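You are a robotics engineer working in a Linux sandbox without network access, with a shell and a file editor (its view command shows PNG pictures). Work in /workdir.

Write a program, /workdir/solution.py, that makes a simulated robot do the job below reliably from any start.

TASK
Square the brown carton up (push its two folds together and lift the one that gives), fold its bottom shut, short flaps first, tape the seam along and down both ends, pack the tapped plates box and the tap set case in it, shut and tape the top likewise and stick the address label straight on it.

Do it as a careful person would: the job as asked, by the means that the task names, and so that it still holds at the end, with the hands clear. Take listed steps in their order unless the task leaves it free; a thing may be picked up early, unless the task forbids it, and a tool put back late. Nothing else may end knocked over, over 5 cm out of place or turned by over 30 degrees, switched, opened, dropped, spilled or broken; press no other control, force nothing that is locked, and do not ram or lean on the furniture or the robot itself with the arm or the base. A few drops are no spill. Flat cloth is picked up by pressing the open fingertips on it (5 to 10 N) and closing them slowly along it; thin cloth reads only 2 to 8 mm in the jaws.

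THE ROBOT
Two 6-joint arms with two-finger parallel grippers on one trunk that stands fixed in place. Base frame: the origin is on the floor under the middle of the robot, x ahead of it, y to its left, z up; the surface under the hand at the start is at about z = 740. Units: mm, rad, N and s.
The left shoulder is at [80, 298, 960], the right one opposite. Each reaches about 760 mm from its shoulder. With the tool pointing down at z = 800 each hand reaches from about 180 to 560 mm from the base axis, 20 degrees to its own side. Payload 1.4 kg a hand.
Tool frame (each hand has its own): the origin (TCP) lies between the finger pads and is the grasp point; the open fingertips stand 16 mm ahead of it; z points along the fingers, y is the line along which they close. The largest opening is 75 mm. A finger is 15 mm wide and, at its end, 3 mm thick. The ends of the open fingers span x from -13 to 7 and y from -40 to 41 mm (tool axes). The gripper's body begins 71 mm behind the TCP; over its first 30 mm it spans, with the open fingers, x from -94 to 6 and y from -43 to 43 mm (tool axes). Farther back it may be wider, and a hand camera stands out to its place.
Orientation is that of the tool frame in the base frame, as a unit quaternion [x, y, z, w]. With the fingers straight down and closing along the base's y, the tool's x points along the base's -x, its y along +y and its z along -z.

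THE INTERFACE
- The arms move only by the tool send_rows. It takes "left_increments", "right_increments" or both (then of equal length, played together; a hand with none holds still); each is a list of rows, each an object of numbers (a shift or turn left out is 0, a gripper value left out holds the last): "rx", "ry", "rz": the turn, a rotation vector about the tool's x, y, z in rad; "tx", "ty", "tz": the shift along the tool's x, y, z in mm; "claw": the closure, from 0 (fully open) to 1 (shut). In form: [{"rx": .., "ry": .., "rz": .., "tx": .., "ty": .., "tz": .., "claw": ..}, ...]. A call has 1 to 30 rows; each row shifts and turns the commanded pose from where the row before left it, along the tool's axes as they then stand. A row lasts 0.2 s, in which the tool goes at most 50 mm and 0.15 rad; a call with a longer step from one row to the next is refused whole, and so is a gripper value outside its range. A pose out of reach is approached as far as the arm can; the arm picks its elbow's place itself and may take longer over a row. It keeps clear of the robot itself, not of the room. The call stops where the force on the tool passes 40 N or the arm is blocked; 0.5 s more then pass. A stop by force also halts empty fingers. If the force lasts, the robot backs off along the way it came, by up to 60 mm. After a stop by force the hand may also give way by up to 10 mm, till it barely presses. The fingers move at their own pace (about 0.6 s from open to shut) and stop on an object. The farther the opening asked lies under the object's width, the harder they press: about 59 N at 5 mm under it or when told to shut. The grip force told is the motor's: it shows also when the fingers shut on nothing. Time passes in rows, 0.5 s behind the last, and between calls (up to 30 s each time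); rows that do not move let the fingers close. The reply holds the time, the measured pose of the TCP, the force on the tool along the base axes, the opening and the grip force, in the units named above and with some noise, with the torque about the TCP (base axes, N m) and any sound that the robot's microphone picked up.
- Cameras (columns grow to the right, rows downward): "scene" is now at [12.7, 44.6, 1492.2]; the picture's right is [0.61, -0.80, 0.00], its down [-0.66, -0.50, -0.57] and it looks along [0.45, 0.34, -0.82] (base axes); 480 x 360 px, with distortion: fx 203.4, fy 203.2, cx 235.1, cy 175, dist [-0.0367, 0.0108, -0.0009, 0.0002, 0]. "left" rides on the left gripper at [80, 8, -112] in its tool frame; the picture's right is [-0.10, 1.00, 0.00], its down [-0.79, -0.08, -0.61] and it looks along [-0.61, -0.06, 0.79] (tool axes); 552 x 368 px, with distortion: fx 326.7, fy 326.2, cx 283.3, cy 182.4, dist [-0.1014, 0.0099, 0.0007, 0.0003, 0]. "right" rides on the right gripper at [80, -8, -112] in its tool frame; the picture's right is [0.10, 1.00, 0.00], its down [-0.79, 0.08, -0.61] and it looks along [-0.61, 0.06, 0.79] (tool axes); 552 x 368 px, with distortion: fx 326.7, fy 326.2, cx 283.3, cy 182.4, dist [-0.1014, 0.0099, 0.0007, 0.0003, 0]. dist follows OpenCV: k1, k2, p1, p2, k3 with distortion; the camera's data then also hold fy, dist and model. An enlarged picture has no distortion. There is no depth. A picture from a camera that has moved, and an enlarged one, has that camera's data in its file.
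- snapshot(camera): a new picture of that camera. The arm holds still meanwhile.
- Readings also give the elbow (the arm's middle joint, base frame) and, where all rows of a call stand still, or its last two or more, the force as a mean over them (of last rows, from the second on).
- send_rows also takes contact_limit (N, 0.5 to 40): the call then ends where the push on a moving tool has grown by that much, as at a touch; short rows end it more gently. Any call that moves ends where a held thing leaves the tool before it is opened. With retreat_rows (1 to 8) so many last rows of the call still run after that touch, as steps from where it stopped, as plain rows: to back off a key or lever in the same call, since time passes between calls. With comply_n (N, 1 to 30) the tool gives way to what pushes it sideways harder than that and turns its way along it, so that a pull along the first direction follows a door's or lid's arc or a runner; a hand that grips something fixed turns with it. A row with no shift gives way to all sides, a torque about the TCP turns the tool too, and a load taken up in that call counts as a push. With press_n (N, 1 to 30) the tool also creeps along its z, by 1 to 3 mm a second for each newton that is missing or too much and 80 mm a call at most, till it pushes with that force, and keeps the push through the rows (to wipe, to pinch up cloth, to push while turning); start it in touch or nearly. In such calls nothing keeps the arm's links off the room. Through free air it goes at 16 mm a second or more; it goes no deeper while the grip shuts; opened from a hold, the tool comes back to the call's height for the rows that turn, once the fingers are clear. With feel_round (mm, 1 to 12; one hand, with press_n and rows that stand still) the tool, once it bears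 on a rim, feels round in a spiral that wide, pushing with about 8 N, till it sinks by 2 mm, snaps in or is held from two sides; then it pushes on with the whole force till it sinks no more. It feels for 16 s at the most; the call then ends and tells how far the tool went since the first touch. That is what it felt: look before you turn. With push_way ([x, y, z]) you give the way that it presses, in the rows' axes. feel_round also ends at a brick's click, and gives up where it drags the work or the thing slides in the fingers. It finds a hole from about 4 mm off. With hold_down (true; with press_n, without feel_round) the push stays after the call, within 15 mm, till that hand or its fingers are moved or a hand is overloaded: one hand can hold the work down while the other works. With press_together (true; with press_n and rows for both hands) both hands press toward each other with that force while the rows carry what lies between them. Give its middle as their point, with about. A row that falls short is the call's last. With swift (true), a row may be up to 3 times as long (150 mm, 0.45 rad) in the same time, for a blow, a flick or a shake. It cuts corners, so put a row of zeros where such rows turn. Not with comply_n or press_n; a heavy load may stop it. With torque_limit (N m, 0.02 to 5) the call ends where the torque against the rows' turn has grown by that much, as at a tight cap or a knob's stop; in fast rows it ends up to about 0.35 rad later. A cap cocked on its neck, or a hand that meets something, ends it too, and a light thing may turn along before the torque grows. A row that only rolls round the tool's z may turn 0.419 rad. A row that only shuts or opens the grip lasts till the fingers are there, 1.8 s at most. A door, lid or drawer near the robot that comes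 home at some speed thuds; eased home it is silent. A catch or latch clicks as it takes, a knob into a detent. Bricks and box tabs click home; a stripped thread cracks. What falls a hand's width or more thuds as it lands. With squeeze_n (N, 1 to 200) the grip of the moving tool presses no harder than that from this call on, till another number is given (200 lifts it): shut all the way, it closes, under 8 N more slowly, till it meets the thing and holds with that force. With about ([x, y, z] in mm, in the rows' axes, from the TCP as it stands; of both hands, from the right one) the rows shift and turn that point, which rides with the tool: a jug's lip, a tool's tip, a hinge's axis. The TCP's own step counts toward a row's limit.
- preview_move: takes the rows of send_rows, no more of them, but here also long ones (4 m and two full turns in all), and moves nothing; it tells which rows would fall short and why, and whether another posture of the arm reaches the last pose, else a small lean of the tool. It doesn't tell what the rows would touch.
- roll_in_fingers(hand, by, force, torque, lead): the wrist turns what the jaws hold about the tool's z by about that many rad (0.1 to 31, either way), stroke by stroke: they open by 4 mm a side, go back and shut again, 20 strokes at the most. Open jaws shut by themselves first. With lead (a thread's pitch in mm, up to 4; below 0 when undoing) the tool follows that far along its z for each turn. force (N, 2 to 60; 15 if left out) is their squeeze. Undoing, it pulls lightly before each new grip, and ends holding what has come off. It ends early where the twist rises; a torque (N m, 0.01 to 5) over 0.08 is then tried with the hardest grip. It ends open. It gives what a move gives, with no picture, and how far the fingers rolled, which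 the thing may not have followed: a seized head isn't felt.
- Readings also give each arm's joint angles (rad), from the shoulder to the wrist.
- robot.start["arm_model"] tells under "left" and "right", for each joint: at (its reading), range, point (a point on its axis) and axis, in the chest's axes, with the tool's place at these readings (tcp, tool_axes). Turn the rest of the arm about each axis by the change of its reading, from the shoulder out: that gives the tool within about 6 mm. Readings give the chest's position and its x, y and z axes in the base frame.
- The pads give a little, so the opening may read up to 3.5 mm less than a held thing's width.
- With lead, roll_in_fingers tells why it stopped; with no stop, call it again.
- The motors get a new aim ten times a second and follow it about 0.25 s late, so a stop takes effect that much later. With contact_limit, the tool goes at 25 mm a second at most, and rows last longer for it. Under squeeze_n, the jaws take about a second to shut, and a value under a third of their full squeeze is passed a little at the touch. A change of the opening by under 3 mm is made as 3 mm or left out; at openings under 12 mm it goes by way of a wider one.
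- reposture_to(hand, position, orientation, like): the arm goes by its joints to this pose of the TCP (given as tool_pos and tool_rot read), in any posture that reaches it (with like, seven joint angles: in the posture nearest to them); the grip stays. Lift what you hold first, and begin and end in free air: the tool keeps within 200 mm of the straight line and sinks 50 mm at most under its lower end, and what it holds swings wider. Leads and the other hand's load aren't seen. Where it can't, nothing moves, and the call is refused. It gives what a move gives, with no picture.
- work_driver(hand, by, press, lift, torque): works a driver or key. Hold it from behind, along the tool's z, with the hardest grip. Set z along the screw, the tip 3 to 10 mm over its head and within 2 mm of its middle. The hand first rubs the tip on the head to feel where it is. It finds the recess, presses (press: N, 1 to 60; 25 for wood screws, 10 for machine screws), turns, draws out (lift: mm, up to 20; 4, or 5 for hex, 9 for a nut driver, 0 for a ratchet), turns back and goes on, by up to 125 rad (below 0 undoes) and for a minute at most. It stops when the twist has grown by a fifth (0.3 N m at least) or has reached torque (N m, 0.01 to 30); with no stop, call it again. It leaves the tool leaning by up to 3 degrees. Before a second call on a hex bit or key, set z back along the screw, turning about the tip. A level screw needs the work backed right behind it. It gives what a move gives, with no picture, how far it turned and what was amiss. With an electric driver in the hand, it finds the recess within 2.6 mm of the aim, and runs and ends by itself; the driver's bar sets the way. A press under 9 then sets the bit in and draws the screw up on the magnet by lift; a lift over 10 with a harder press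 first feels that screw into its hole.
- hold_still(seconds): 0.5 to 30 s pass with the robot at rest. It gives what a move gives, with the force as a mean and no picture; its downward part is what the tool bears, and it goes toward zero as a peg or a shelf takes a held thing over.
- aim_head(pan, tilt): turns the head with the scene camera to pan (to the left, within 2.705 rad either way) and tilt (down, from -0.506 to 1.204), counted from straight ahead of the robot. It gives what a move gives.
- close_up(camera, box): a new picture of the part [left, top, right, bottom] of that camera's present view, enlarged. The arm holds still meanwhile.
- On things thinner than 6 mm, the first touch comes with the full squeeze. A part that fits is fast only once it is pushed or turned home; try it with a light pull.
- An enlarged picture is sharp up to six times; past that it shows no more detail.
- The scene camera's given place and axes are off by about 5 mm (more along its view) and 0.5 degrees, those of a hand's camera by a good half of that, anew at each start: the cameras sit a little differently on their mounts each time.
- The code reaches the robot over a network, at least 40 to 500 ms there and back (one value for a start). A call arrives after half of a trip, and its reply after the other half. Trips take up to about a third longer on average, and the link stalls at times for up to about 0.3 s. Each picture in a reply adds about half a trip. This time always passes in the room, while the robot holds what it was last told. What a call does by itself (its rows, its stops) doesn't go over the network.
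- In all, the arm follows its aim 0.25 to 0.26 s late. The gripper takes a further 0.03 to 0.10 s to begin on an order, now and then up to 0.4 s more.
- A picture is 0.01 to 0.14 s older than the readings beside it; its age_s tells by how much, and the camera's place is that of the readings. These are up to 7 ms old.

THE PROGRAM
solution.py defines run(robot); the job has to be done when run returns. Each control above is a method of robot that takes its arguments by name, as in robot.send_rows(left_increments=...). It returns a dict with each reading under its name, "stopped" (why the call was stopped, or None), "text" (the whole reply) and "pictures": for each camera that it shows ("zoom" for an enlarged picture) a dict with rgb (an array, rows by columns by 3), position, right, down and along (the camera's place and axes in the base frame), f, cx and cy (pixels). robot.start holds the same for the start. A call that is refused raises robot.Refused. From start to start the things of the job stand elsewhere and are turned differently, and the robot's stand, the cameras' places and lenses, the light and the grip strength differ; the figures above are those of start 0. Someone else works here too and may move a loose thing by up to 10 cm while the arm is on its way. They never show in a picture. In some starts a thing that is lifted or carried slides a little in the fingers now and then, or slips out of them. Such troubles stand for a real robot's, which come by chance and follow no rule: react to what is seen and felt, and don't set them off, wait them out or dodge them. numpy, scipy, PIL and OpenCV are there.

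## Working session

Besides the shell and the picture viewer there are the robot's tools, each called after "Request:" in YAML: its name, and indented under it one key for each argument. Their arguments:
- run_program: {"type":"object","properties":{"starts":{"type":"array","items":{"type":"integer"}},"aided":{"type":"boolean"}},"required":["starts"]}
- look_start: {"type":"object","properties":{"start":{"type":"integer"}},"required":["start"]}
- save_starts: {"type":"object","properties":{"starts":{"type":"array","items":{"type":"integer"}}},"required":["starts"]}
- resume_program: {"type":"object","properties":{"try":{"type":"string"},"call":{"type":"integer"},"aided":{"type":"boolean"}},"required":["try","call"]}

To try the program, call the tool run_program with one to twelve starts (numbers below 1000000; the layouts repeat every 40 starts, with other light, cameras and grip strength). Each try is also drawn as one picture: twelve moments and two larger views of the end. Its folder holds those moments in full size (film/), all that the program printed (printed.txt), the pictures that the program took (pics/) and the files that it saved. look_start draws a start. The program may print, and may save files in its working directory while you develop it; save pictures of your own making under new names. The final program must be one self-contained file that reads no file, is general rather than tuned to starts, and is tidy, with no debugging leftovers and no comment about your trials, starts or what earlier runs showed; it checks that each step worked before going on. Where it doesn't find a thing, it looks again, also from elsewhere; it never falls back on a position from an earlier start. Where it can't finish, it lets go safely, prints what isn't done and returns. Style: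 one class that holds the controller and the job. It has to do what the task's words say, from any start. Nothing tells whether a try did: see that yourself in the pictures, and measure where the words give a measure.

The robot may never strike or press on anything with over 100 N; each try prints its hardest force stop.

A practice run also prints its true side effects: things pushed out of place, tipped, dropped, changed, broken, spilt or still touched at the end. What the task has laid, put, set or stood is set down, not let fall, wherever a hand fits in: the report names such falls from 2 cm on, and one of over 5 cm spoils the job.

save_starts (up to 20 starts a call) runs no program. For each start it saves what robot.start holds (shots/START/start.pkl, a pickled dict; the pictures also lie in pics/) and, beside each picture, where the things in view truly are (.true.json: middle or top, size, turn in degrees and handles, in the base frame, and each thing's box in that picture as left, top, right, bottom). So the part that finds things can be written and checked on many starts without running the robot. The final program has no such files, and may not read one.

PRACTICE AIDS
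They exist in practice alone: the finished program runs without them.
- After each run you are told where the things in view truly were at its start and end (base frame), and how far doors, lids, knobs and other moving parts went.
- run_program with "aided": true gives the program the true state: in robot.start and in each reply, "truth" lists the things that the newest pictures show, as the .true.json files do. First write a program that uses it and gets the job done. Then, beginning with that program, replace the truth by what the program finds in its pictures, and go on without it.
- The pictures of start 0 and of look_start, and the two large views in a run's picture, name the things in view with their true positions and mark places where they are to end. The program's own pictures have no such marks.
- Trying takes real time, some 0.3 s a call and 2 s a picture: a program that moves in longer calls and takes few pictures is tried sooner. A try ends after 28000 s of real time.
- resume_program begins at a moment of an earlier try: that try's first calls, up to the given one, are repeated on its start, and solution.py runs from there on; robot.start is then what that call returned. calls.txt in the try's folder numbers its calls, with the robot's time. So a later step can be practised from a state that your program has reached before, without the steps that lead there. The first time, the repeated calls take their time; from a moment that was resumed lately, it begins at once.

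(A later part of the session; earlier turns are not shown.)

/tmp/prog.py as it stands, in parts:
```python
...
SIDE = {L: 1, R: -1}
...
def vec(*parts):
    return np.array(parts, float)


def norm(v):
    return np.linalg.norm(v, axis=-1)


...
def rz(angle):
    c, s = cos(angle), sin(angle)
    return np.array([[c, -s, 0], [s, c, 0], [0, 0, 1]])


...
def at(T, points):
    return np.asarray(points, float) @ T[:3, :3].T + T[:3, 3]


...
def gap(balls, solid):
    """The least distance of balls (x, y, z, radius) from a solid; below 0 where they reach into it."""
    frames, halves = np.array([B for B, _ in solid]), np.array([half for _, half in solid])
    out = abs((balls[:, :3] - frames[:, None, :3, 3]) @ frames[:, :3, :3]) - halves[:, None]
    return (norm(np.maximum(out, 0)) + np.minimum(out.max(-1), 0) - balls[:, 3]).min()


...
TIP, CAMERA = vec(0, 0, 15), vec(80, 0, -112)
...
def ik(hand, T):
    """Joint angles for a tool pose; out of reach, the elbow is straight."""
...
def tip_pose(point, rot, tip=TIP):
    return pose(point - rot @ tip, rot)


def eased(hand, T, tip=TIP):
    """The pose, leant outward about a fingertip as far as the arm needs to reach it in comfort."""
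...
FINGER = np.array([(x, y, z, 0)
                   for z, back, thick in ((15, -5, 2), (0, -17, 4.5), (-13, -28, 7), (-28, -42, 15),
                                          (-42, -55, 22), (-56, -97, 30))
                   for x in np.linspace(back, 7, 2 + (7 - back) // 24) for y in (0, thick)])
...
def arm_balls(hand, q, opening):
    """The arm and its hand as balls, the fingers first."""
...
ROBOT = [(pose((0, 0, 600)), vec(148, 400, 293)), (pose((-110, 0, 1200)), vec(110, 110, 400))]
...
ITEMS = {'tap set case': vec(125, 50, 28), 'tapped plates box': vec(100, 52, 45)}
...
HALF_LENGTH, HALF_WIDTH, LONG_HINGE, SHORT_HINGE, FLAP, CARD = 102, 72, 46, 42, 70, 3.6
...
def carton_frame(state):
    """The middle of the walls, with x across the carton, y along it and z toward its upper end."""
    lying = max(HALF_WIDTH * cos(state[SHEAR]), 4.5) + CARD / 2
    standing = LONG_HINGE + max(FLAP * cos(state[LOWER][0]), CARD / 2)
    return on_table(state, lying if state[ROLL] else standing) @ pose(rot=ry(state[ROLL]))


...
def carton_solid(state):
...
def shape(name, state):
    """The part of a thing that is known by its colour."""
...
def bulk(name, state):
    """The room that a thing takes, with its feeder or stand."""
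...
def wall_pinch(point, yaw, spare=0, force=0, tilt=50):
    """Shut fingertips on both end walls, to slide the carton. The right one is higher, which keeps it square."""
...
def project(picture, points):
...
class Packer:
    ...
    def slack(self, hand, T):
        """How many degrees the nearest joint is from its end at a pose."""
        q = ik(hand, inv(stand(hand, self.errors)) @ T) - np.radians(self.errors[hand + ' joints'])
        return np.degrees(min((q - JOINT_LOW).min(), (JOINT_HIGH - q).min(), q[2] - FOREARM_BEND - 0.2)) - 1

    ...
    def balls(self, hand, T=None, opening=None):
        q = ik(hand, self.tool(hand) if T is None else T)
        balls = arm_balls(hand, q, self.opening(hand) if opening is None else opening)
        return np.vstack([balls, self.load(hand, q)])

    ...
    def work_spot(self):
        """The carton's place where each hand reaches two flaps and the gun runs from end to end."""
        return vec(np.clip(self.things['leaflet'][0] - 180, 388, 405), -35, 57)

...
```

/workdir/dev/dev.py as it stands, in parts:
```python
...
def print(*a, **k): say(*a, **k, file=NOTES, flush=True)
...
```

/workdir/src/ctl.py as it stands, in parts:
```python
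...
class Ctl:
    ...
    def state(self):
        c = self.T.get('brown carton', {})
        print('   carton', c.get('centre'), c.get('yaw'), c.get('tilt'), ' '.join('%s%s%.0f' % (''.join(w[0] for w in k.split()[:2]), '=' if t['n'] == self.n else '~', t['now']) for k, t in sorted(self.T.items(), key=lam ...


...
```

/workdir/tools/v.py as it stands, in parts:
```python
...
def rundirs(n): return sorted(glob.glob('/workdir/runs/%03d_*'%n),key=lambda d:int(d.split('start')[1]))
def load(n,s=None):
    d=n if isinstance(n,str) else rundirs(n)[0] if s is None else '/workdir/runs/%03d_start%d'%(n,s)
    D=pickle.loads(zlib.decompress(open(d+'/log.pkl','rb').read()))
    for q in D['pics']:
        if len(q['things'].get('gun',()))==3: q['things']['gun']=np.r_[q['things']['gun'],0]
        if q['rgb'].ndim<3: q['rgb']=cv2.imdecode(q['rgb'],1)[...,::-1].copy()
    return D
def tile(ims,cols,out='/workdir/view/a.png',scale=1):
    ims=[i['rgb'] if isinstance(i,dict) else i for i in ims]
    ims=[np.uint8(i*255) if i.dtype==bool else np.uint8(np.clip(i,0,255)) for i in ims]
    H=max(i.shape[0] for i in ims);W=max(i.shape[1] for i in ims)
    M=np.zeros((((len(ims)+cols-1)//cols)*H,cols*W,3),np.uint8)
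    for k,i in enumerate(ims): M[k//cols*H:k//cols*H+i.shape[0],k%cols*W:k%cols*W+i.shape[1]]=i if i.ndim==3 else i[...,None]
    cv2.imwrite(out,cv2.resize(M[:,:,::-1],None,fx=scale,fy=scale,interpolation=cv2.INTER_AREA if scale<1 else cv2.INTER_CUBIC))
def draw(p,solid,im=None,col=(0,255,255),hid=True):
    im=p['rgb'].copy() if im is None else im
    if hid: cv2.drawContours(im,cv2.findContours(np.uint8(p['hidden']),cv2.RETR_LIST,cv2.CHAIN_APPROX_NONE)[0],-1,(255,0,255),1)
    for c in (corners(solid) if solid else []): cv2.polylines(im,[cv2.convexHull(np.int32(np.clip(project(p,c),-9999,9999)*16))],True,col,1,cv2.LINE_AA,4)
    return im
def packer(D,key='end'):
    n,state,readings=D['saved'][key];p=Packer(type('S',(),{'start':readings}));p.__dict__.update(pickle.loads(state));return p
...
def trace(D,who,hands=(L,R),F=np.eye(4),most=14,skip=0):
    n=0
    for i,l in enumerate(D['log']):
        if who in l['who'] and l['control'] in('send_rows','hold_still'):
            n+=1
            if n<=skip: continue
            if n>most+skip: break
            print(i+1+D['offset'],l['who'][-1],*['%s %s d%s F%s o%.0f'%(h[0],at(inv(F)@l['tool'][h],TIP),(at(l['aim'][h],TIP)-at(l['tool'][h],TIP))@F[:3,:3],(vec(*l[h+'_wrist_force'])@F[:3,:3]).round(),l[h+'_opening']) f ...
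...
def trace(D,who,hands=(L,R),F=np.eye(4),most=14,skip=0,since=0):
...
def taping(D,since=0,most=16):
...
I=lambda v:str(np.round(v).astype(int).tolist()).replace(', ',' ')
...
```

```bash
cd /workdir; grep -n "^ITEMS\|^ITEM_" -A1 prog/1*.py; ./show item_grip; ./show in_carton; ./show find_bright; ./show find_coloured; python3 - <<'E'
exec(open('tools/v.py').read())
ims=[]
for s,n in ((113,486),(118,172)):
    D=load(103,s);last=None
    for i,l in enumerate(D['log']):
        t=[t for t in l.get('truth') or [] if 'tap set' in t['name']]
        if t and n-4<i<n+30 and t[0]['centre']!=last: print(s,i+1,l['who'][-3:],{k:v for k,v in t[0].items() if k in('centre','yaw','tilt','size','foot_top_z')});last=t[0]['centre']
    P=[q for q in D['pics'] if n<q['n']<=n+28 and q['camera']=='scene']
    P=[q for q in P if (abs(project(q,vec(*last))-(240,180))<(200,150)).all()]
    q=max(P,key=lambda q:q['focus'][0]);ims.append(q)
tile(ims,2)
E
```

```text
prog/10_geometry.py:251:ITEMS = {'tap set case': vec(125, 50, 28), 'tapped plates box': vec(100, 52, 45)}
prog/10_geometry.py:252:ITEM_WEIGHT, ITEM_SQUEEZE = 1.5, 22
prog/10_geometry.py-253-LABEL, LABEL_LEVEL = vec(114, 76, 0.2), 815.0
def item_grip(name, end, offset, pitch=0):
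    """The tool's pose in an item's frame, off its middle and pitched toward the camera's side."""
    height = ITEMS[name][2]
    point = vec(offset, 0, height / 2 - min(height / 2 - 1, 20))
    return pose(rot=rz(end)) @ tip_pose(point, axes((-sin(pitch), 0, -cos(pitch)), AHEAD))

def in_carton(state, name, lift=0):
    """An item's frame over its place in the carton, tilted so that the hand clears the flaps."""
    (across, lean), (_, half_width, half_height) = PACKED[name], ITEMS[name] / 2
    height = 8 + half_height * cos(lean) + half_width * abs(sin(lean))
    return on_table(state, height + lift) @ pose((across, 27, 0), ry(-lean) @ rz(90))

def find_bright(picture, box, middle, span):
    """Where the outline of a box, given at the origin, is brighter inside than outside; and how well, up to 1."""
    B, half = box
    image = np.where(picture['hidden'], np.nan, cv2.GaussianBlur(np.log(picture['rgb'].mean(-1) + 15), (0, 0), 0.8))
    normals = np.array([AHEAD, LEFT, -AHEAD, -LEFT])[:, None]
    pixel = norm(vec(*middle[:2], TABLE) - picture['pose'][:3, 3]) / picture['focus'][0]

    def score(states, step):
        rim = normals + np.roll(normals, 1, 0) * np.linspace(-0.85, 0.85, 4 if step > 8 else 12)[:, None]
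        contrast, band = 0, max(0.8 * step, pixel, half.max() / 35)
        for level in (UP, -UP)[:1 + int(half[2] > 5)]:
            inner, outer = (spread(at(B, (rim + level) * half + normals * side * band), states) for side in (-1, 1))
            seen = level[2] > 0 or ((outer - inner) * (picture['pose'][:3, 3] - inner)).sum(-1) > 0
            contrast += seen * (sample(image, project(picture, inner)) - sample(image, project(picture, outer)))
        sides = np.nan_to_num(contrast / (abs(contrast) + 0.08), nan=0.2).mean(-1)
        return 0.7 * sides.mean(-1) + 0.3 * sides.min(-1)

    return search(score, middle, span, 11, norm(half))

def find_coloured(picture, mask, solid, middle, span):
    """About where a solid, given at the origin, lies within a mask."""
    points = balls_of(solid, 25)[:, :3]
    points = np.random.default_rng(0).permutation(points)[:120]
    image = cv2.GaussianBlur(np.where(picture['hidden'], 0.3, mask), (0, 0), 2)

    def score(states, step):
        return sample(image, project(picture, spread(points, states)), 0.3).mean(-1)

    return search(score, middle, span, 20, norm(points[:, :2]).max())[0]

113 484 ['pack', 'pick', 'grip'] {'centre': [353.0, 503.0, 754.0], 'size': [125.0, 50.0, 28.0], 'yaw': 0.0, 'tilt': 0, 'foot_top_z': [740.0, 768.0]}
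113 485 ['pack', 'pick', 'move'] {'centre': [354.0, 504.0, 795.0], 'size': [125.0, 50.0, 28.0], 'yaw': 0.0, 'tilt': 0, 'foot_top_z': [781.0, 809.0]}
113 486 ['pack', 'approach', 'travel'] {'centre': [412.0, 437.0, 768.0], 'size': [125.0, 50.0, 28.0], 'yaw': -26.0, 'tilt': 53, 'foot_top_z': [740.0, 797.0]}
118 170 ['park', 'pick', 'grip'] {'centre': [439.0, 279.0, 754.0], 'size': [125.0, 50.0, 28.0], 'yaw': -104.0, 'tilt': 0, 'foot_top_z': [740.0, 768.0]}
118 171 ['park', 'pick', 'move'] {'centre': [439.0, 278.0, 794.0], 'size': [125.0, 50.0, 28.0], 'yaw': -104.0, 'tilt': 0, 'foot_top_z': [780.0, 809.0]}
118 172 ['park', 'put', 'travel'] {'centre': [429.0, 505.0, 777.0], 'size': [125.0, 50.0, 28.0], 'yaw': -103.0, 'tilt': 22, 'foot_top_z': [740.0, 814.0]}
```

View /workdir/view/a.png

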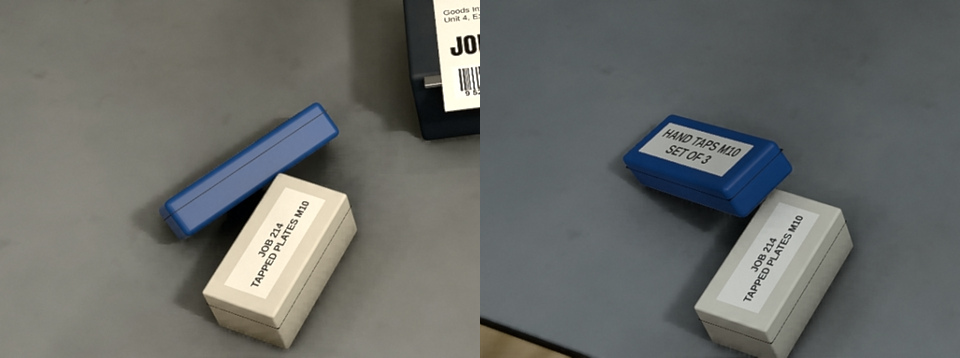

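```bash
cd /workdir && cat tools/slips.py; python3 tools/slips.py 87 90 92 95 96 97 100 103 2>&1 | cut -c1-230
```

```text
exec(open('/workdir/tools/v.py').read())
for d in sorted(glob.glob('/workdir/runs/*')):
    if int(d.split('/')[-1][:3])<int(sys.argv[1]) or not os.path.exists(d+'/notes.txt') or 'held thing' not in open(d+'/notes.txt').read(): continue
    try: D=pickle.loads(zlib.decompress(open(d+'/log.pkl','rb').read()))
    except Exception: print(d,'no log',[l[:70] for l in open(d+'/notes.txt') if 'held thing' in l and '#' in l]);continue
    G=D['log']
    for i,l in enumerate(G):
        if 'held thing' in str(l['stopped']):
            h=L if 'left hand' in l['stopped'] else R;tip=at(l['tool'][h],TIP)
            c=[t for x in G[max(i-2,0):i] for t in x.get('truth') or [] if t['name'] in('red tape gun','tap set case','tapped plates box','address label','brown carton')]
            n=min(c,key=lambda t:norm(t['centre']-at(G[i-1]['tool'][h],TIP)))['name'] if c else None
            e=[t for x in G[i:i+20] for t in x.get('truth') or [] if t['name']==n]
            print(d[14:],i+1+D['offset'],'t%d'%l['time_s'],l['who'][-3:-1],n and n[:7],I(tip),'->',e and (I(e[-1]['centre']),e[-1].get('yaw'),e[-1].get('tilt')))
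087_start57 552 t1083 ['tape', 'run_tape'] red tap [408 -510 870] -> ('[409 -452 770]', 51.0, 1)
090_start22 420 t804 ['pack', 'approach'] tap set [521 342 938] -> ('[599 490 754]', -23.0, 0)
090_start24 558 t866 ['pack', 'approach'] tap set [521 233 877] -> ('[573 290 754]', 104.0, 0)
090_start25 159 t222 ['park', 'pick'] tap set [576 153 793] -> ('[572 142 754]', 63.0, 0)
095_start65 348 t576 ['run_tape', 'approach'] red tap [374 -447 801] -> ('[379 -415 769]', 58.0, 0)
095_start69 488 t834 ['pack', 'approach'] tapped  [489 328 914] -> ('[469 381 762]', -13.0, 0)
096_start80 451 t940 ['pack', 'approach'] tap set [427 314 979] -> ('[437 345 754]', -166.0, 0)
096_start84 165 t284 ['park', 'put'] tap set [408 311 834] -> ('[436 260 754]', 13.0, 0)
096_start84 504 t1072 ['pack', 'approach'] tap set [350 540 798] -> ('[359 546 754]', 2.0, 0)
096_start84 526 t1108 ['pack', 'approach'] tap set [281 569 857] -> ('[316 558 754]', 19.0, 0)
096_start86 149 t251 ['park', 'put'] tapped  [352 453 811] -> ('[322 419 762]', -13.0, 0)
096_start87 145 t191 ['park', 'put'] tapped  [383 287 809] -> ('[385 287 762]', -44.0, 0)
097_start100 380 t631 ['tape', 'run_tape'] red tap [522 -283 1017] -> ('[424 -191 789]', 152.0, 90)
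097_start101 151 t263 ['park', 'put'] tapped  [363 421 806] -> ('[361 388 762]', -7.0, 0)
097_start95 483 t863 ['pack', 'pick'] tap set [516 314 798] -> ('[521 302 754]', -92.0, 0)
097_start97 498 t844 ['pack', 'approach'] tapped  [482 118 988] -> ('[536 185 762]', 111.0, 0)
100_start105 171 t237 ['park', 'put'] tap set [359 460 798] -> ('[365 457 754]', 176.0, 0)
100_start120 634 t1115 ['tape', 'put'] red tap [572 -299 1135] -> ('[581 -395 767]', 147.0, 175)
100_start122 177 t285 ['park', 'put'] tap set [419 303 798] -> ('[424 305 754]', -130.0, 0)
103_start112 154 t228 ['park', 'put'] tapped  [580 123 839] -> ('[555 143 762]', -165.0, 0)
103_start113 486 t901 ['pack', 'approach'] tap set [429 423 852] -> ('[412 437 768]', -26.0, 53)
103_start116 626 t1081 ['pack', 'approach'] tapped  [401 470 968] -> ('[378 536 762]', 70.0, 0)
103_start117 404 t856 ['tape', 'put'] red tap [579 -371 1040] -> ('[668 -346 769]', 112.0, 0)
103_start118 172 t231 ['park', 'put'] tap set [408 453 871] -> ('[429 505 777]', -103.0, 22)
103_start126 356 t635 ['tape', 'run_tape'] red tap [443 -428 877] -> ('[482 -421 769]', 92.0, 0)
103_start126 527 t993 ['pack', 'pick'] tap set [348 299 797] -> ('[362 297 754]', -1.0, 0)
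103_start126 549 t1025 ['pack', 'approach'] tap set [431 372 850] -> ('[425 304 765]', -47.0, 90)
103_start127 171 t250 ['park', 'put'] tap set [359 458 797] -> ('[324 424 754]', 160.0, 0)
103_start127 691 t1350 ['return_gun', 'put'] red tap [409 -449 796] -> ('[427 -386 769]', 58.0, 0)
```

```bash
cd /workdir && sed -n 2,6p runs/103_start111/notes.txt | cut -c1-200; sed -n 5,22p runs/103_start116/notes.txt | cut -c1-220; ./show tape_shows; python3 - <<'E'
exec(open('tools/v.py').read())
D=load(103,116)
P=[q for q in D['pics'] if 'taped' in D['log'][q['n']-1]['who'] and 'at_work' not in D['log'][q['n']-1]['who'] and 380<q['n']<560]
print([(q['n'],q['camera']) for q in P])
E=load(103,111)
Q=[q for q in E['pics'] if 170<q['n']<180][-2:]
for q in Q: q['rgb']=draw(q,shape(q['spots'][-1][0],q['spots'][-1][1]))
trace(E,'pick',hands=(L,),since=176,most=3)
print(Q[-1]['things'],Q[-1]['spots'])
tile(P[:6]+Q,4,scale=.65)
E
```

```text
  #179 ['park', 'pick', 'move'] stopped in row 8 (left hand): the force on the tool passed its limit at 50 N (the readings are from after the  []
  #179 square:1382 make_room:1348 park:1315 pick:1231 move:922 play:910 [ 387.5 -136.5  746.5] yaw -15 tilt 0 wall [2.0] 
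Trouble: stopped in row 8 (left hand): the force on the tool passed its limit at 50 N (the readings are from after the stop); the commanded pose is now the measured one
key 2 #276 [406.   61.5 813.5] yaw 6 tilt 0 wall [90.3]  STALE 
key 3 #306 [394.   -6.5 856. ] yaw -3 tilt 90 wall [89.4]  
key 5 #291 [394.  -35.5 856. ] yaw 57 tilt 90 wall [90.5] [1, 0, 0, 92] 
key 6 #330 [394.  -36.5 856. ] yaw 58 tilt 90 wall [87.3] [52, 53, 89, 92] 
  #522 tape:1744 [393. -40. 856.] yaw 58 tilt 90 wall [87.4] [90, 90, 90, 92] STALE
Trouble: the tape has a gap
key 7 #542 [393.5 -40.  856. ] yaw 58 tilt 90 wall [87.4] [90, 90, 90, 92] 
key 8 #590 [400.5  -2.5 787. ] yaw -5 tilt 90 wall []  STALE 
key 9 #601 [394.5 -34.5 787. ] yaw 56 tilt 90 wall []  STALE 
key 10 #618 [394.5 -34.5 787. ] yaw 56 tilt 90 wall []  STALE 
  #626 ['pack', 'approach', 'travel'] stopped in row 28 (left hand): the held thing left the tool; the commanded pose is now the measured one ['heard: thud']
  #626 <lambda>:1889 pack:1777 approach:1145 travel:1030 play:910 [394.5 -34.5 787. ] yaw 56 tilt 90 wall []  STALE
Trouble: stopped in row 28 (left hand): the held thing left the tool; the commanded pose is now the measured one
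key 11 #657 [394.5 -35.5 787. ] yaw 56 tilt 90 wall []  STALE 
key 12 #683 [391.5 -32.5 787. ] yaw 55 tilt 90 wall [87.4] [1, 0, 0, 95] 
  #692 ['fold_rest', 'approach', 'travel'] stopped in row 15 (right hand): the arm was blocked; the commanded pose is now the measured one ['the right forearm leant on something, up to 11 N']
  #692 fold_rest:1594 approach:1145 travel:1030 play:910 [391.5 -32.5 787. ] yaw 55 tilt 90 wall [87.4] [1, 0, 0, 95]
Trouble: stopped in row 15 (right hand): the arm was blocked; the commanded pose is now the measured one
key 13 #740 [392. -35. 787.] yaw 55 tilt 90 wall [87.4] [52, 53, 89, 95] 
key 14 #805 [392. -35. 787.] yaw 55 tilt 90 wall [87.4] [90, 90, 90, 95] 
def tape_shows(picture, grey, points, across):
    """Whether all the points are of a deeper orange than the card on both sides of them."""
    red, green, _ = channels(picture, grey)
    tape, card = (np.median([sample(red - green, project(picture, points + across * side)) for side in sides], 0)
                  for sides in ((-12, -6, 0, 6, 12), (-52, -46, -40, 40, 46, 52)))
    return np.all(tape - card > 0.045)

[(419, 'scene'), (473, 'scene'), (540, 'scene'), (542, 'right')]
177 travel l[473 227 836] d[-211 261 157] F[1 0 0] o75 [ 387.5 -136.5  746.5] y-15.0 t0 w[2.]
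179 move l[471 237 798] d[3 -10 37] F[-1 0 5] o72 [ 387.5 -136.5  746.5] y-15.0 t0 w[2.]
205 travel l[403 314 835] d[-141 174 158] F[2 1 -1] o75 [ 387.5 -136.5  746.5] y-15.0 t0 w[2.]
{'leaflet': array([590.9, -72.6,   0.1]), 'label': array([580.4, 274.5, -16.6]), 'gun': array([ 495.6, -350.8,    7.4,    0. ]), 'carton': array([ 379.6, -131.1,  -14.6,   90. ,   90.6,    0. ,    0. ,    0. ,    0. ,    0. ,    0. ,    0. ,    0. ]), 'tap set case': array([477.4, 276.8,  85.9]), 'tapped plates box': array([367.9, 421.1,  -0.6])} [('tap set case', array([476.7, 277.5,  86.3]), np.float64(0.9812844667291769), array([477.4, 276.8,  85.9]), (12, 12, 8), ())]
```

View /workdir/view/a.png

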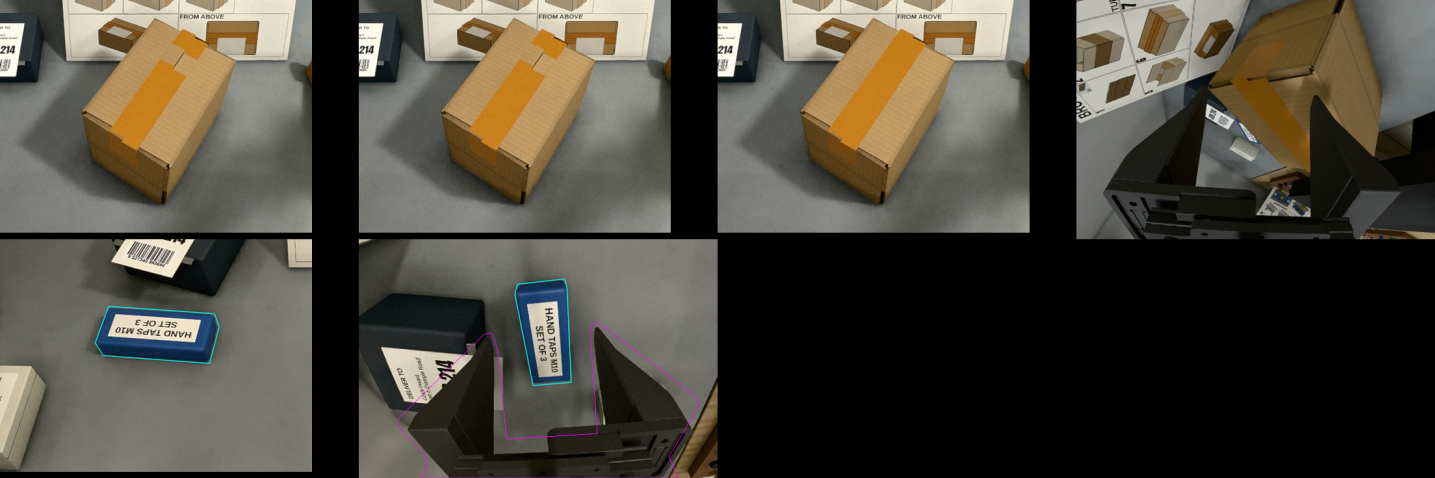

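```bash
cd /workdir && ./show fold_rest; ./show gun_on; grep -l "leant" runs/09[5-9]*/notes.txt runs/1*/notes.txt; python3 - <<'E'
exec(open('tools/v.py').read())
D=load(103,116)
taping(D,most=7);taping(D,since=480,most=7)
l=D['log'][691];print(l['text'][:100],l['right_elbow'],np.round(l['right_joint angles'],2),I(at(l['tool'][R],TIP)),I(at(D['log'][690]['tool'][R],TIP)),I(at(l['tool'][L],TIP)))
p=packer(D,12);p.things=[q for q in D['pics'] if q['n']<692][-1]['things']
b=p.balls(R,l['tool'][R],l['right_opening'])
for n,s in p.things.items(): print(n,I(s[:3]),round(gap(b,bulk(n,s))))
print('robot',gap(b,ROBOT),'other',(lambda o:(cdist(b[:,:3],o[:,:3])-b[:,3:]-o[:,3]).min())(p.balls(L,l['tool'][L],l['left_opening'])))
for i in (688,689,690,691,692,693): print(i+1,D['log'][i]['who'][-3:],[(t['name'],t['centre'],t['yaw']) for t in D['log'][i]['truth'] if t['name'] in('leaflet','red tape gun')],I(D['log'][i]['right_wrist_force']))
E
./show arm_balls; grep -n "^ROBOT" -A2 prog/1*.py
```

```text
    def fold_rest(self):
        """Sweeps the left short flap down and folds the long ones over it."""
        def ready(state, out=60, spare=25):
            point = at(carton_frame(state), (22, 0, SHORT_HINGE - 13))
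            return {L: astride(hinge(state, LEFT_SHORT) @ pose((out, -22, 0)), 0, 70),
                    R: wall_pinch(point, state[2], spare)[R]}

        self.at_work()
        self.grip(L, 70)
        self.grip(R, 0)
        state = self.approach('carton', ready, None)
        short = hinge(state, LEFT_SHORT) @ pose(LEFT * -22)
        near, far = (shifted(hinge(state, flap), rz(state[2]) @ LEFT * 30) for flap in (NEAR_LONG, FAR_LONG))
        self.move(ready(state, 20, 0), 60)
        self.fold(L, short, lambda angle: astride(short, angle, 70), 97)
        self.push_on({L: [astride(short @ pose(LEFT * -10), 95, 44)] * 4}, openings={L: 44})
        self.move({R: ready(state)[R]}, 60)
        state[UPPER][LEFT_SHORT] = 92
        self.travel(R, on_flap(R, near, -20), 70)
        self.fold(R, near, lambda angle: on_flap(R, near, angle))
        self.relax(L)
        self.move({L: [flap_pinch(L, far, 85), flap_pinch(L, far, 85, 60), on_flap(L, far, -20, lean=30)]}, 100, {L: 70})
        self.fold(L, far, lambda angle: on_flap(L, far, angle, lean=30))
        self.wait(8)
        self.move({L: [on_flap(L, far, angle, lean=30) for angle in range(85, 0, -10)],
                   R: [on_flap(R, near, angle) for angle in range(85, 0, -10)]})
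        state[UPPER][:2] = LONG_REST

def gun_on(state, along, height, slope):
    """The gun's frame in the plane of the seam; its handle rises at a slope toward the end where the tape ends."""
    return lid(state) @ pose((0, along, height), axes(-AHEAD, vec(0, -cos(slope), -sin(slope))))

runs/095_start63/notes.txt
runs/100_start103/notes.txt
runs/103_start116/notes.txt
[391.2 -36.5  58.5]
373 roller [-1 -134 -56] d [13 -10 68] F [1 -1 -4] handle err [4 -4 1]  [394.  -36.5 856. ] y5
374 roller [-1 -103 -57] d [14 -41 11] F [0 -9 -3] handle err [2 -8 2]  [394.  -36.5 856. ] y5
375 roller [-2 -103 -11] d [-8 92 -18] F [-1 -8 -4] handle err [2 -8 2] rip [394.  -36.5 856. ] y5
376 roller [0 -86 34] d [-10 75 -16] F [2 -2 -3] handle err [3 -4 0]  [394. -37. 856.] y58.0
377 roller [-5 -92 8] d [19 -5 37] F [0 -1 6] handle err [4 -2 4] rip [394. -37. 856.] y58.0
378 roller [6 -65 8] d [-19 -41 -11] F [1 -2 5] handle err [4 -4 3] rip [394. -37. 856.] y58.0
388 roller [5 27 9] d [-15 -84 -11] F [-1 -1 3] handle err [5 -4 3] snap, rip [393. -38. 856.] y58.0
[391.5 -39.8  58.7]
487 roller [1 -135 -54] d [12 -9 66] F [1 -2 -4] handle err [3 -3 2]  [393. -40. 856.] y58.0
488 roller [1 -102 -55] d [12 -43 9] F [0 -8 -4] handle err [0 -7 4]  [393. -40. 856.] y58.0
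489 roller [-2 -102 -10] d [-8 91 -18] F [-1 -6 -6] handle err [0 -8 4] rip [393. -40. 856.] y58.0
490 roller [1 -88 34] d [-11 77 -15] F [2 -2 -3] handle err [1 -5 2]  [393.  -40.5 856. ] y5
491 roller [-6 -92 7] d [19 -4 37] F [0 0 4] handle err [3 -2 5] rip [393.  -40.5 856. ] y5
492 roller [5 -62 7] d [-18 -42 -10] F [1 -2 5] handle err [2 -4 4] rip [393.  -40.5 856. ] y5
502 roller [3 29 8] d [-12 -85 -11] F [1 -1 4] handle err [3 -4 4] rip, rip, rip, rip [393. -40. 856.] y58.0
time_s: 1200.0
left_tool_pos: [279.7, 104.7, 898.8]
left_tool_rot: [0.316, 0.945, -0.04, 0.072]
left [306.0, -269.0, 1094.0] [0.1 1.  0.  1.1 0.8 0.7 0.7] [514 -90 824] [262 -488 993] [278 108 884]
leaflet [545 -81 0] 0
label [516 240 0] 267
carton [388 -35 57] 23
gun [400 -380 50] 116
robot 69.7205546442274 other 194.12745101491623
689 ['logged', 'fold_rest', 'grip'] [('red tape gun', [391.0, -407.0, 769.0], 49.0)] [0 0 1]
690 ['logged', 'fold_rest', 'grip'] [('red tape gun', [391.0, -407.0, 769.0], 49.0)] [1 0 0]
691 ['fold_rest', 'approach', 'travel'] [('red tape gun', [391.0, -407.0, 769.0], 49.0)] [0 0 0]
692 ['fold_rest', 'approach', 'travel'] [('leaflet', [645.0, -79.0, 873.0], -89.0)] [0 0 0]
693 ['let_go', 'relax', 'move'] [('leaflet', [645.0, -79.0, 873.0], -89.0)] [0 0 0]
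694 ['works', 'let_go', 'grip'] [('leaflet', [645.0, -79.0, 873.0], -89.0)] [0 0 1]
def arm_balls(hand, q, opening):
    """The arm and its hand as balls, the fingers first."""
    shoulder, elbow, pitch, yaw, T = arm_points(hand, q)
    finger = FINGER + (0, opening / 2, 0, 0)
    tool = np.vstack([finger, finger * (1, -1, 1, 1), PALM])
    tool[:, :3] = at(T, tool[:, :3])
    side = vec(-np.sin(q[0]), np.cos(q[0]), 0)
    back = cross(unit(yaw - pitch), side)
    links = ([(*(yaw + back * k), 37) for k in (0, 30, 55)] + [(*(pitch + side * k), 33) for k in (-15, 15)]
             + [(*((pitch + yaw) / 2 + back * 30), 30)]
             + [(*point, 36) for point in np.linspace(elbow, pitch, 8)]
             + [(*point, 42) for point in np.linspace(shoulder, elbow, 7)[2:]])
    return np.vstack([tool, links])

prog/10_geometry.py:249:ROBOT = [(pose((0, 0, 600)), vec(148, 400, 293)), (pose((-110, 0, 1200)), vec(110, 110, 400))]
prog/10_geometry.py-250-TABLE_TOP = [(pose((500, 0, TABLE - 50)), vec(600, 1200, 50))]
prog/10_geometry.py-251-ITEMS = {'tap set case': vec(125, 50, 28), 'tapped plates box': vec(100, 52, 45)}
```

```bash
cd /workdir && grep -h "leant" runs/09[0-9]*/notes.txt runs/1*/notes.txt | cut -c1-200; ./show work_spot; ./show wall_pinch; ./show at_work; ./show settle; python3 - <<'E'
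exec(open('tools/v.py').read())
for n,s in ((103,116),(100,103),(103,111),(103,119)):
    D=load(n,s);p=packer(D);o={}
    for i,l in enumerate(D['log']):
        if l['control']!='send_rows': continue
        for h in SIDE:
            g=gap(arm_balls(h,ik(h,l['tool'][h]),l[h+'_opening']),bulk('leaflet',p.things['leaflet']))
            k=h[0]+'/'.join(l['who'][-4:-1])
            if g<15: o[k]=min(o.get(k,99),round(g))
    print(s,I(p.things['leaflet']),round(p.edge),I(p.work_spot()),o)
E
```

```text
  #382 ['shove', 'approach', 'travel']  ['the right forearm leant on something, up to 5 N']
  #384 ['face_robot', 'shove', 'move']  ['the right forearm leant on something, up to 4 N']
  #499 ['fold_rest', 'approach', 'travel']  ['the right forearm leant on something, up to 14 N']
  #501 ['logged', 'fold_rest', 'move']  ['the right forearm leant on something, up to 12 N']
  #510 ['logged', 'fold_rest', 'move']  ['the right forearm leant on something, up to 7 N']
  #511 ['logged', 'fold_rest', 'travel']  ['the right forearm leant on something, up to 6 N']
  #516 ['fold_rest', 'approach', 'travel']  ['the right forearm leant on something, up to 9 N']
  #518 ['logged', 'fold_rest', 'move']  ['the right forearm leant on something, up to 17 N']
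  #526 ['logged', 'fold_rest', 'move']  ['the right forearm leant on something, up to 6 N']
  #527 ['logged', 'fold_rest', 'travel']  ['the right forearm leant on something, up to 6 N']
  #543 ['fold_rest', 'approach', 'travel']  ['the right forearm leant on something, up to 4 N']
  #545 ['logged', 'fold_rest', 'move']  ['the right forearm leant on something, up to 6 N']
  #692 ['fold_rest', 'approach', 'travel'] stopped in row 15 (right hand): the arm was blocked; the commanded pose is now the measured one ['the right forearm leant on something, up to 11 N']
    def work_spot(self):
        """The carton's place where each hand reaches two flaps and the gun runs from end to end."""
        return vec(np.clip(self.things['leaflet'][0] - 180, 388, 405), -35, 57)

def wall_pinch(point, yaw, spare=0, force=0, tilt=50):
    """Shut fingertips on both end walls, to slide the carton. The right one is higher, which keeps it square."""
    poses = {}
    for hand, side in SIDE.items():
        inward = rz(yaw) @ LEFT * -side
        tip = point - inward * (HALF_LENGTH + 1.5 + spare) - UP * side * 5
        rot = axes((0, -side * sin(tilt), -cos(tilt)), -AHEAD)
        rot = rz(0.65 * yaw) @ rot if yaw * side > 0 else rot @ rz(yaw / 2)
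        corner = vec(6 * np.clip(rot[:, 0] @ inward * 10, -1, 1), 0, 15)
        poses[hand] = loaded(hand, eased(hand, tip_pose(tip, rot, corner)), (tip, inward * force))
    return poses

    def at_work(self):
        """The carton's state. If it has been moved off the work spot, it is slid back first."""
        if norm((self.find('carton')[:3] - self.work_spot()) / (45, 45, 12)) > 1:
            self.shove(self.work_spot())
        return self.things['carton']

    def settle(self):
        for _ in range(4):
            if norm((self.things['carton'][:3] - self.work_spot()) / (15, 15, 5)) < 1:
                return
            self.carry_to_work(R)
            self.leave_flaps(R)
            self.find('carton', freedom=(0, 10))
        raise RuntimeError('the carton does not come to the work spot')

116 [545 -81 0] 200 [388 -35 57] {'rface_robot/shove/approach': 14, 'rlogged/fold_rest/approach': -1, 'rworks/let_go/relax': -1, 'rattempt/works/let_go': -1, 'rworks/logged/fold_rest': -2}
103 [540 -87 -1] 200 [388 -35 57] {'rface_robot/shove/approach': 13, 'rlogged/fold_rest/approach': -6, 'rworks/logged/fold_rest': -5, 'rfold_rest/fold/push_on': 11, 'rlogged/fold_rest/push_on': 13}
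111 [591 -73 0] 230 [405 -35 57] {}
119 [578 9 -5] 236 [398 -35 57] {'rlogged/fold_rest/approach': 7, 'rworks/logged/fold_rest': 6}
```

```bash
cd /workdir && ./show shove; python3 - <<'E'
exec(open('tools/v.py').read())
for n,s in ((103,116),(100,103),(95,63),(103,111)):
    D=load(n,s)
    for key in (5,12):
        p=packer(D,key);state=p.things['carton'];point = at(carton_frame(state), (22, 0, SHORT_HINGE - 13));o=[]
        for tilt,turn in ((50,0),(40,0),(30,0),(50,-10),(50,-20)):
            T=[wall_pinch(point,state[2],sp,tilt=tilt)[R] for sp in (0,25)]
            T=[eased(R,tip_pose(at(t,TIP),rz(turn)@t[:3,:3])) for t in T]
            o.append('%d/%d: %d %d %d'%(tilt,turn,min(gap(p.balls(R,t,0),bulk('leaflet',p.things['leaflet'])) for t in T),gap(p.balls(R,T[0],0)[2*len(FINGER):],carton_solid(state)),p.slack(R,T[0])))
        print(s,key,' | '.join(o))
E
```

```text
    def shove(self, spot):
        """Slides the squared carton by its end walls. On its bottom it is low and may be full, so there it is
        taken more steeply and firmly."""
        def pinch(place, spare=0, force=0):
            return wall_pinch(at(on_table(place), UP * height), place[2], spare, force, tilt)

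        state = self.things['carton']
        middle = carton_frame(state)[2, 3] - TABLE
        height, tilt, clear, squeeze = (70, 33, 22, 9) if state[LOWER][0] else (middle, 50, 35, 3.5)
        state = self.approach('carton', lambda state: pinch(state, clear), 0)
        self.move(pinch(state, 6), 80)
        self.move(together([pinch(place, 0, squeeze) for place in np.linspace(state[:3], spot, 8)]), 40)
        self.move(pinch(spot, clear), 50)
        state[:3] = spot
        self.find('carton', freedom=(0, 10))
Traceback (most recent call last):
  File "<stdin>", line 7, in <module>
  File "/tmp/prog.py", line 476, in wall_pinch
    poses[hand] = loaded(hand, eased(hand, tip_pose(tip, rot, corner)), (tip, inward * force))
                               ~~~~~^^^^^^^^^^^^^^^^^^^^^^^^^^^^^^^^^^
  File "/tmp/prog.py", line 215, in eased
    leant = tip_pose(point, turn(side * lean) @ T[:3, :3], tip)
                            ~~~~^^^^^^^^^^^^^
TypeError: 'int' object is not callable
```

```bash
cd /workdir && python3 - <<'E'
exec(open('tools/v.py').read())
for n,s in ((103,116),(100,103),(95,63),(103,111)):
    D=load(n,s)
    for key in (5,12):
        p=packer(D,key);state=p.things['carton'];point = at(carton_frame(state), (22, 0, SHORT_HINGE - 13));o=[]
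        for tilt,tn in ((50,0),(40,0),(33,0),(50,-10),(50,-20)):
            T=[wall_pinch(point,state[2],sp,tilt=tilt)[R] for sp in (0,25)]
            T=[eased(R,tip_pose(at(t,TIP),rz(tn)@t[:3,:3])) for t in T]
            o.append('%d/%d: %d %d %d'%(tilt,tn,min(gap(p.balls(R,t,0),bulk('leaflet',p.things['leaflet'])) for t in T),gap(p.balls(R,T[0],0)[2*len(FINGER):],carton_solid(state)),p.slack(R,T[0])))
        print(s,key,' | '.join(o))
D=load(95,63);p=packer(D)
for i in (381,382,383):
    l=D['log'][i];print(l['who'][-4:],gap(arm_balls(R,ik(R,l['tool'][R]),0),bulk('leaflet',p.things['leaflet'])),I([q for q in D['pics'] if q['n']<382][-1]['things']['carton']))
E
./show face_robot
```

```text
116 5 50/0: 30 18 37 | 40/0: 36 28 30 | 33/0: 40 36 25 | 50/-10: 42 16 41 | 50/-20: 55 7 43
116 12 50/0: -4 18 39 | 40/0: 1 28 42 | 33/0: 5 36 38 | 50/-10: 7 16 41 | 50/-20: 20 7 43
103 5 50/0: 26 18 38 | 40/0: 32 28 35 | 33/0: 36 36 30 | 50/-10: 37 16 41 | 50/-20: 50 7 45
103 12 50/0: -8 18 38 | 40/0: -2 28 47 | 33/0: 1 36 43 | 50/-10: 2 16 41 | 50/-20: 15 7 45
63 5 50/0: 24 18 38 | 40/0: 30 28 35 | 33/0: 34 36 29 | 50/-10: 35 16 41 | 50/-20: 48 7 45
63 12 50/0: -10 18 38 | 40/0: -4 28 46 | 33/0: 0 36 42 | 50/-10: 0 16 41 | 50/-20: 13 7 45
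111 5 50/0: 56 18 32 | 40/0: 62 28 25 | 33/0: 68 36 20 | 50/-10: 67 16 40 | 50/-20: 81 7 44
111 12 50/0: 21 18 37 | 40/0: 26 28 36 | 33/0: 30 36 32 | 50/-10: 32 16 40 | 50/-20: 45 7 44
['tape', 'run_tape', 'stand_clear', 'travel'] 478.4126939148741 [390 -44 59 0 0 53 53 90 90 0 0 0 0]
['logged', 'tape', 'put', 'travel'] 283.38988393103796 [390 -44 59 0 0 53 53 90 90 0 0 0 0]
['logged', 'tape', 'put', 'travel'] 244.83517382735863 [390 -44 59 0 0 53 53 90 90 0 0 0 0]
    def face_robot(self):
        """Slides the carton to where there is room to turn it over."""
        def room(place):
            grips = wall_grip(at(on_table(place), (-60, 0, HALF_WIDTH)), place[2], -40, 35)
            return min(*(self.room(hand, [T], 0, self.obstacles('carton')) for hand, T in grips.items()),
                       place[0] - self.edge - 35, 10)

        for _ in range(4):
            state = self.things['carton']
            spot = max((facing(x, y) for x in (390, 370) for y in (0, -20, 20, -40, 40)), key=room)
            if (abs(state[2] - facing(*state[:2])[2]) < 3.5 and norm((state[:2] - spot[:2]) / (35, 70)) < 1
                    and room(state) > room(spot) - 3):
                return
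            self.shove(spot)
        raise RuntimeError('the carton does not come to face the robot')
```

```bash
cd /workdir && ./show make_room; grep -n "make_room\|ITEMS" prog/[4-9]*.py | cut -c1-150; grep -n "^ROLL\|^PACKED" prog/*.py; ./show on_table; ./show search; ./show spread;  python3 - <<'E'
exec(open('tools/v.py').read())
for name in ITEMS:
    F=[]
    for d in rundirs(103)+rundirs(100):
        D=pickle.loads(zlib.decompress(open(d+'/log.pkl','rb').read()))
        for q in D['pics']:
            t=q['truth'].get(name)
            for s in q.get('spots',[]):
                if s[0]==name and q['camera']=='scene' and s[4][0]<30 and t and norm(s[1][:2]-t['centre'][:2])<40: F.append((round(s[2],2),d[-3:],t['tilt']))
    print(name,np.percentile([f[0] for f in F if f[2]<5],[0,2,10,50,100]).round(2).tolist(),sorted(set((float(f[0]),f[1],f[2]) for f in F if f[2]>=5)))
E
```

```text
    def make_room(self):
        """Parks the items that are in the way and slides the flat carton to where it can be squared."""
        work = balls_of([(on_table(self.work_spot()), vec(120, 150, 20))], 30)
        for leeway in range(12, 52, 5):
            for name in ('carton', 'gun', *ITEMS):
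                self.find(name)
            state = self.things['carton']
            spot = max((np.r_[x, y, facing(x, y + 70)[2], state[3:]] for x in (380, 395, 410) for y in range(-150, 11, 20)),
                       key=lambda spot: self.squaring_room(spot) - norm(spot[:2] - (400, -60)) / 25)
            zone = np.vstack([work, self.squaring_zone(spot)]
                             + [balls_of(carton_solid(place), 30) + (0, 0, 0, 15) for place in np.linspace(state, spot, 4)])
            in_the_way = [name for name in ITEMS if gap(zone, shape(name, self.things[name])) < 18]
            if in_the_way:
                self.park(in_the_way[-1], zone)
            elif norm((spot - state)[:3] * (1, 1, 2)) > leeway:
                self.slide(spot)
            else:
                return
        raise RuntimeError('there is no room to square the carton')

prog/60_carton.py:17:        return min(gap(self.squaring_zone(state), self.obstacles('carton', *ITEMS)), 6 * slack, state[0] - 350, 30)
prog/60_carton.py:19:    def make_room(self):
prog/60_carton.py:23:            for name in ('carton', 'gun', *ITEMS):
prog/60_carton.py:30:            in_the_way = [name for name in ITEMS if gap(zone, shape(name, self.things[name])) < 18]
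prog/60_carton.py:66:                self.make_room()
prog/80_pack.py:9:        share = (red - blue < 0.25)[silhouette(picture, [(in_carton(state, name), ITEMS[name] / 2)], -8)].mean()
prog/90_job.py:22:            elif name in ITEMS:
prog/90_job.py:54:                *((f'pack the {name}', lambda name=name: self.pack(name)) for name in ITEMS),
prog/10_geometry.py:260:ROLL, SHEAR, UPPER, LOWER = 3, 4, slice(5, 9), slice(9, 13)
prog/10_geometry.py:305:ROLLER, TAPE_ROLL, GUN_MIDDLE, GUN_WEIGHT = 12, vec(-109, 58, 0), vec(-120, 48, 0), 4.0
prog/15_poses.py:5:PACKED = {'tap set case': (30, 14), 'tapped plates box': (-28, -17)}  # place across the carton, lean of the hand
def on_table(state, height=0.0):
    return pose((state[0], state[1], TABLE + height), rz(state[2]))

def search(score, middle, span, step, radius):
    """The x, y and yaw within a span round the middle that score best, from coarse to fine; and that score."""
    scale = vec(1, 1, np.degrees(1 / radius))
    ranges = [np.linspace(m - s, m + s, 1 + int(np.ceil(2 * s / d))) for m, s, d in zip(middle, span, step * scale)]
    states = np.stack(np.meshgrid(*ranges), -1).reshape(-1, 3)
    while True:
        scores = np.concatenate([score(states[first:first + 4000], step) for first in range(0, len(states), 4000)])
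        states = states[np.argsort(-scores)[:30]]
        if step < 0.6:
            return states[0], scores.max()
        step /= 2
        states = (states[:, None] + np.array(list(np.ndindex(3, 3, 3))) * step * scale - step * scale).reshape(-1, 3)
        states = np.unique(states.round(3), axis=0)

def spread(points, states):
    """Points of a thing at the origin, carried to each of many states."""
    x, y, yaw = states.T.reshape(3, -1, *[1] * (points.ndim - 1))
    flat = (points[..., 0] + 1j * points[..., 1]) * np.exp(1j * np.radians(yaw)) + x + 1j * y
    return np.stack(np.broadcast_arrays(flat.real, flat.imag, points[..., 2]), -1)

tap set case [0.8, 0.89, 0.95, 0.97, 0.99] [(0.42, '113', 53), (0.44, '113', 53), (0.45, '113', 53), (0.49, '113', 53), (0.5, '113', 53), (0.51, '113', 53), (0.66, '118', 22), (0.67, '118', 22), (0.68, '118', 22), (0.69, '118', 22), (0.73, '126', 90), (0.74, '126', 90)]
tapped plates box [0.91, 1.02, 1.1, 1.13, 1.16] []
```

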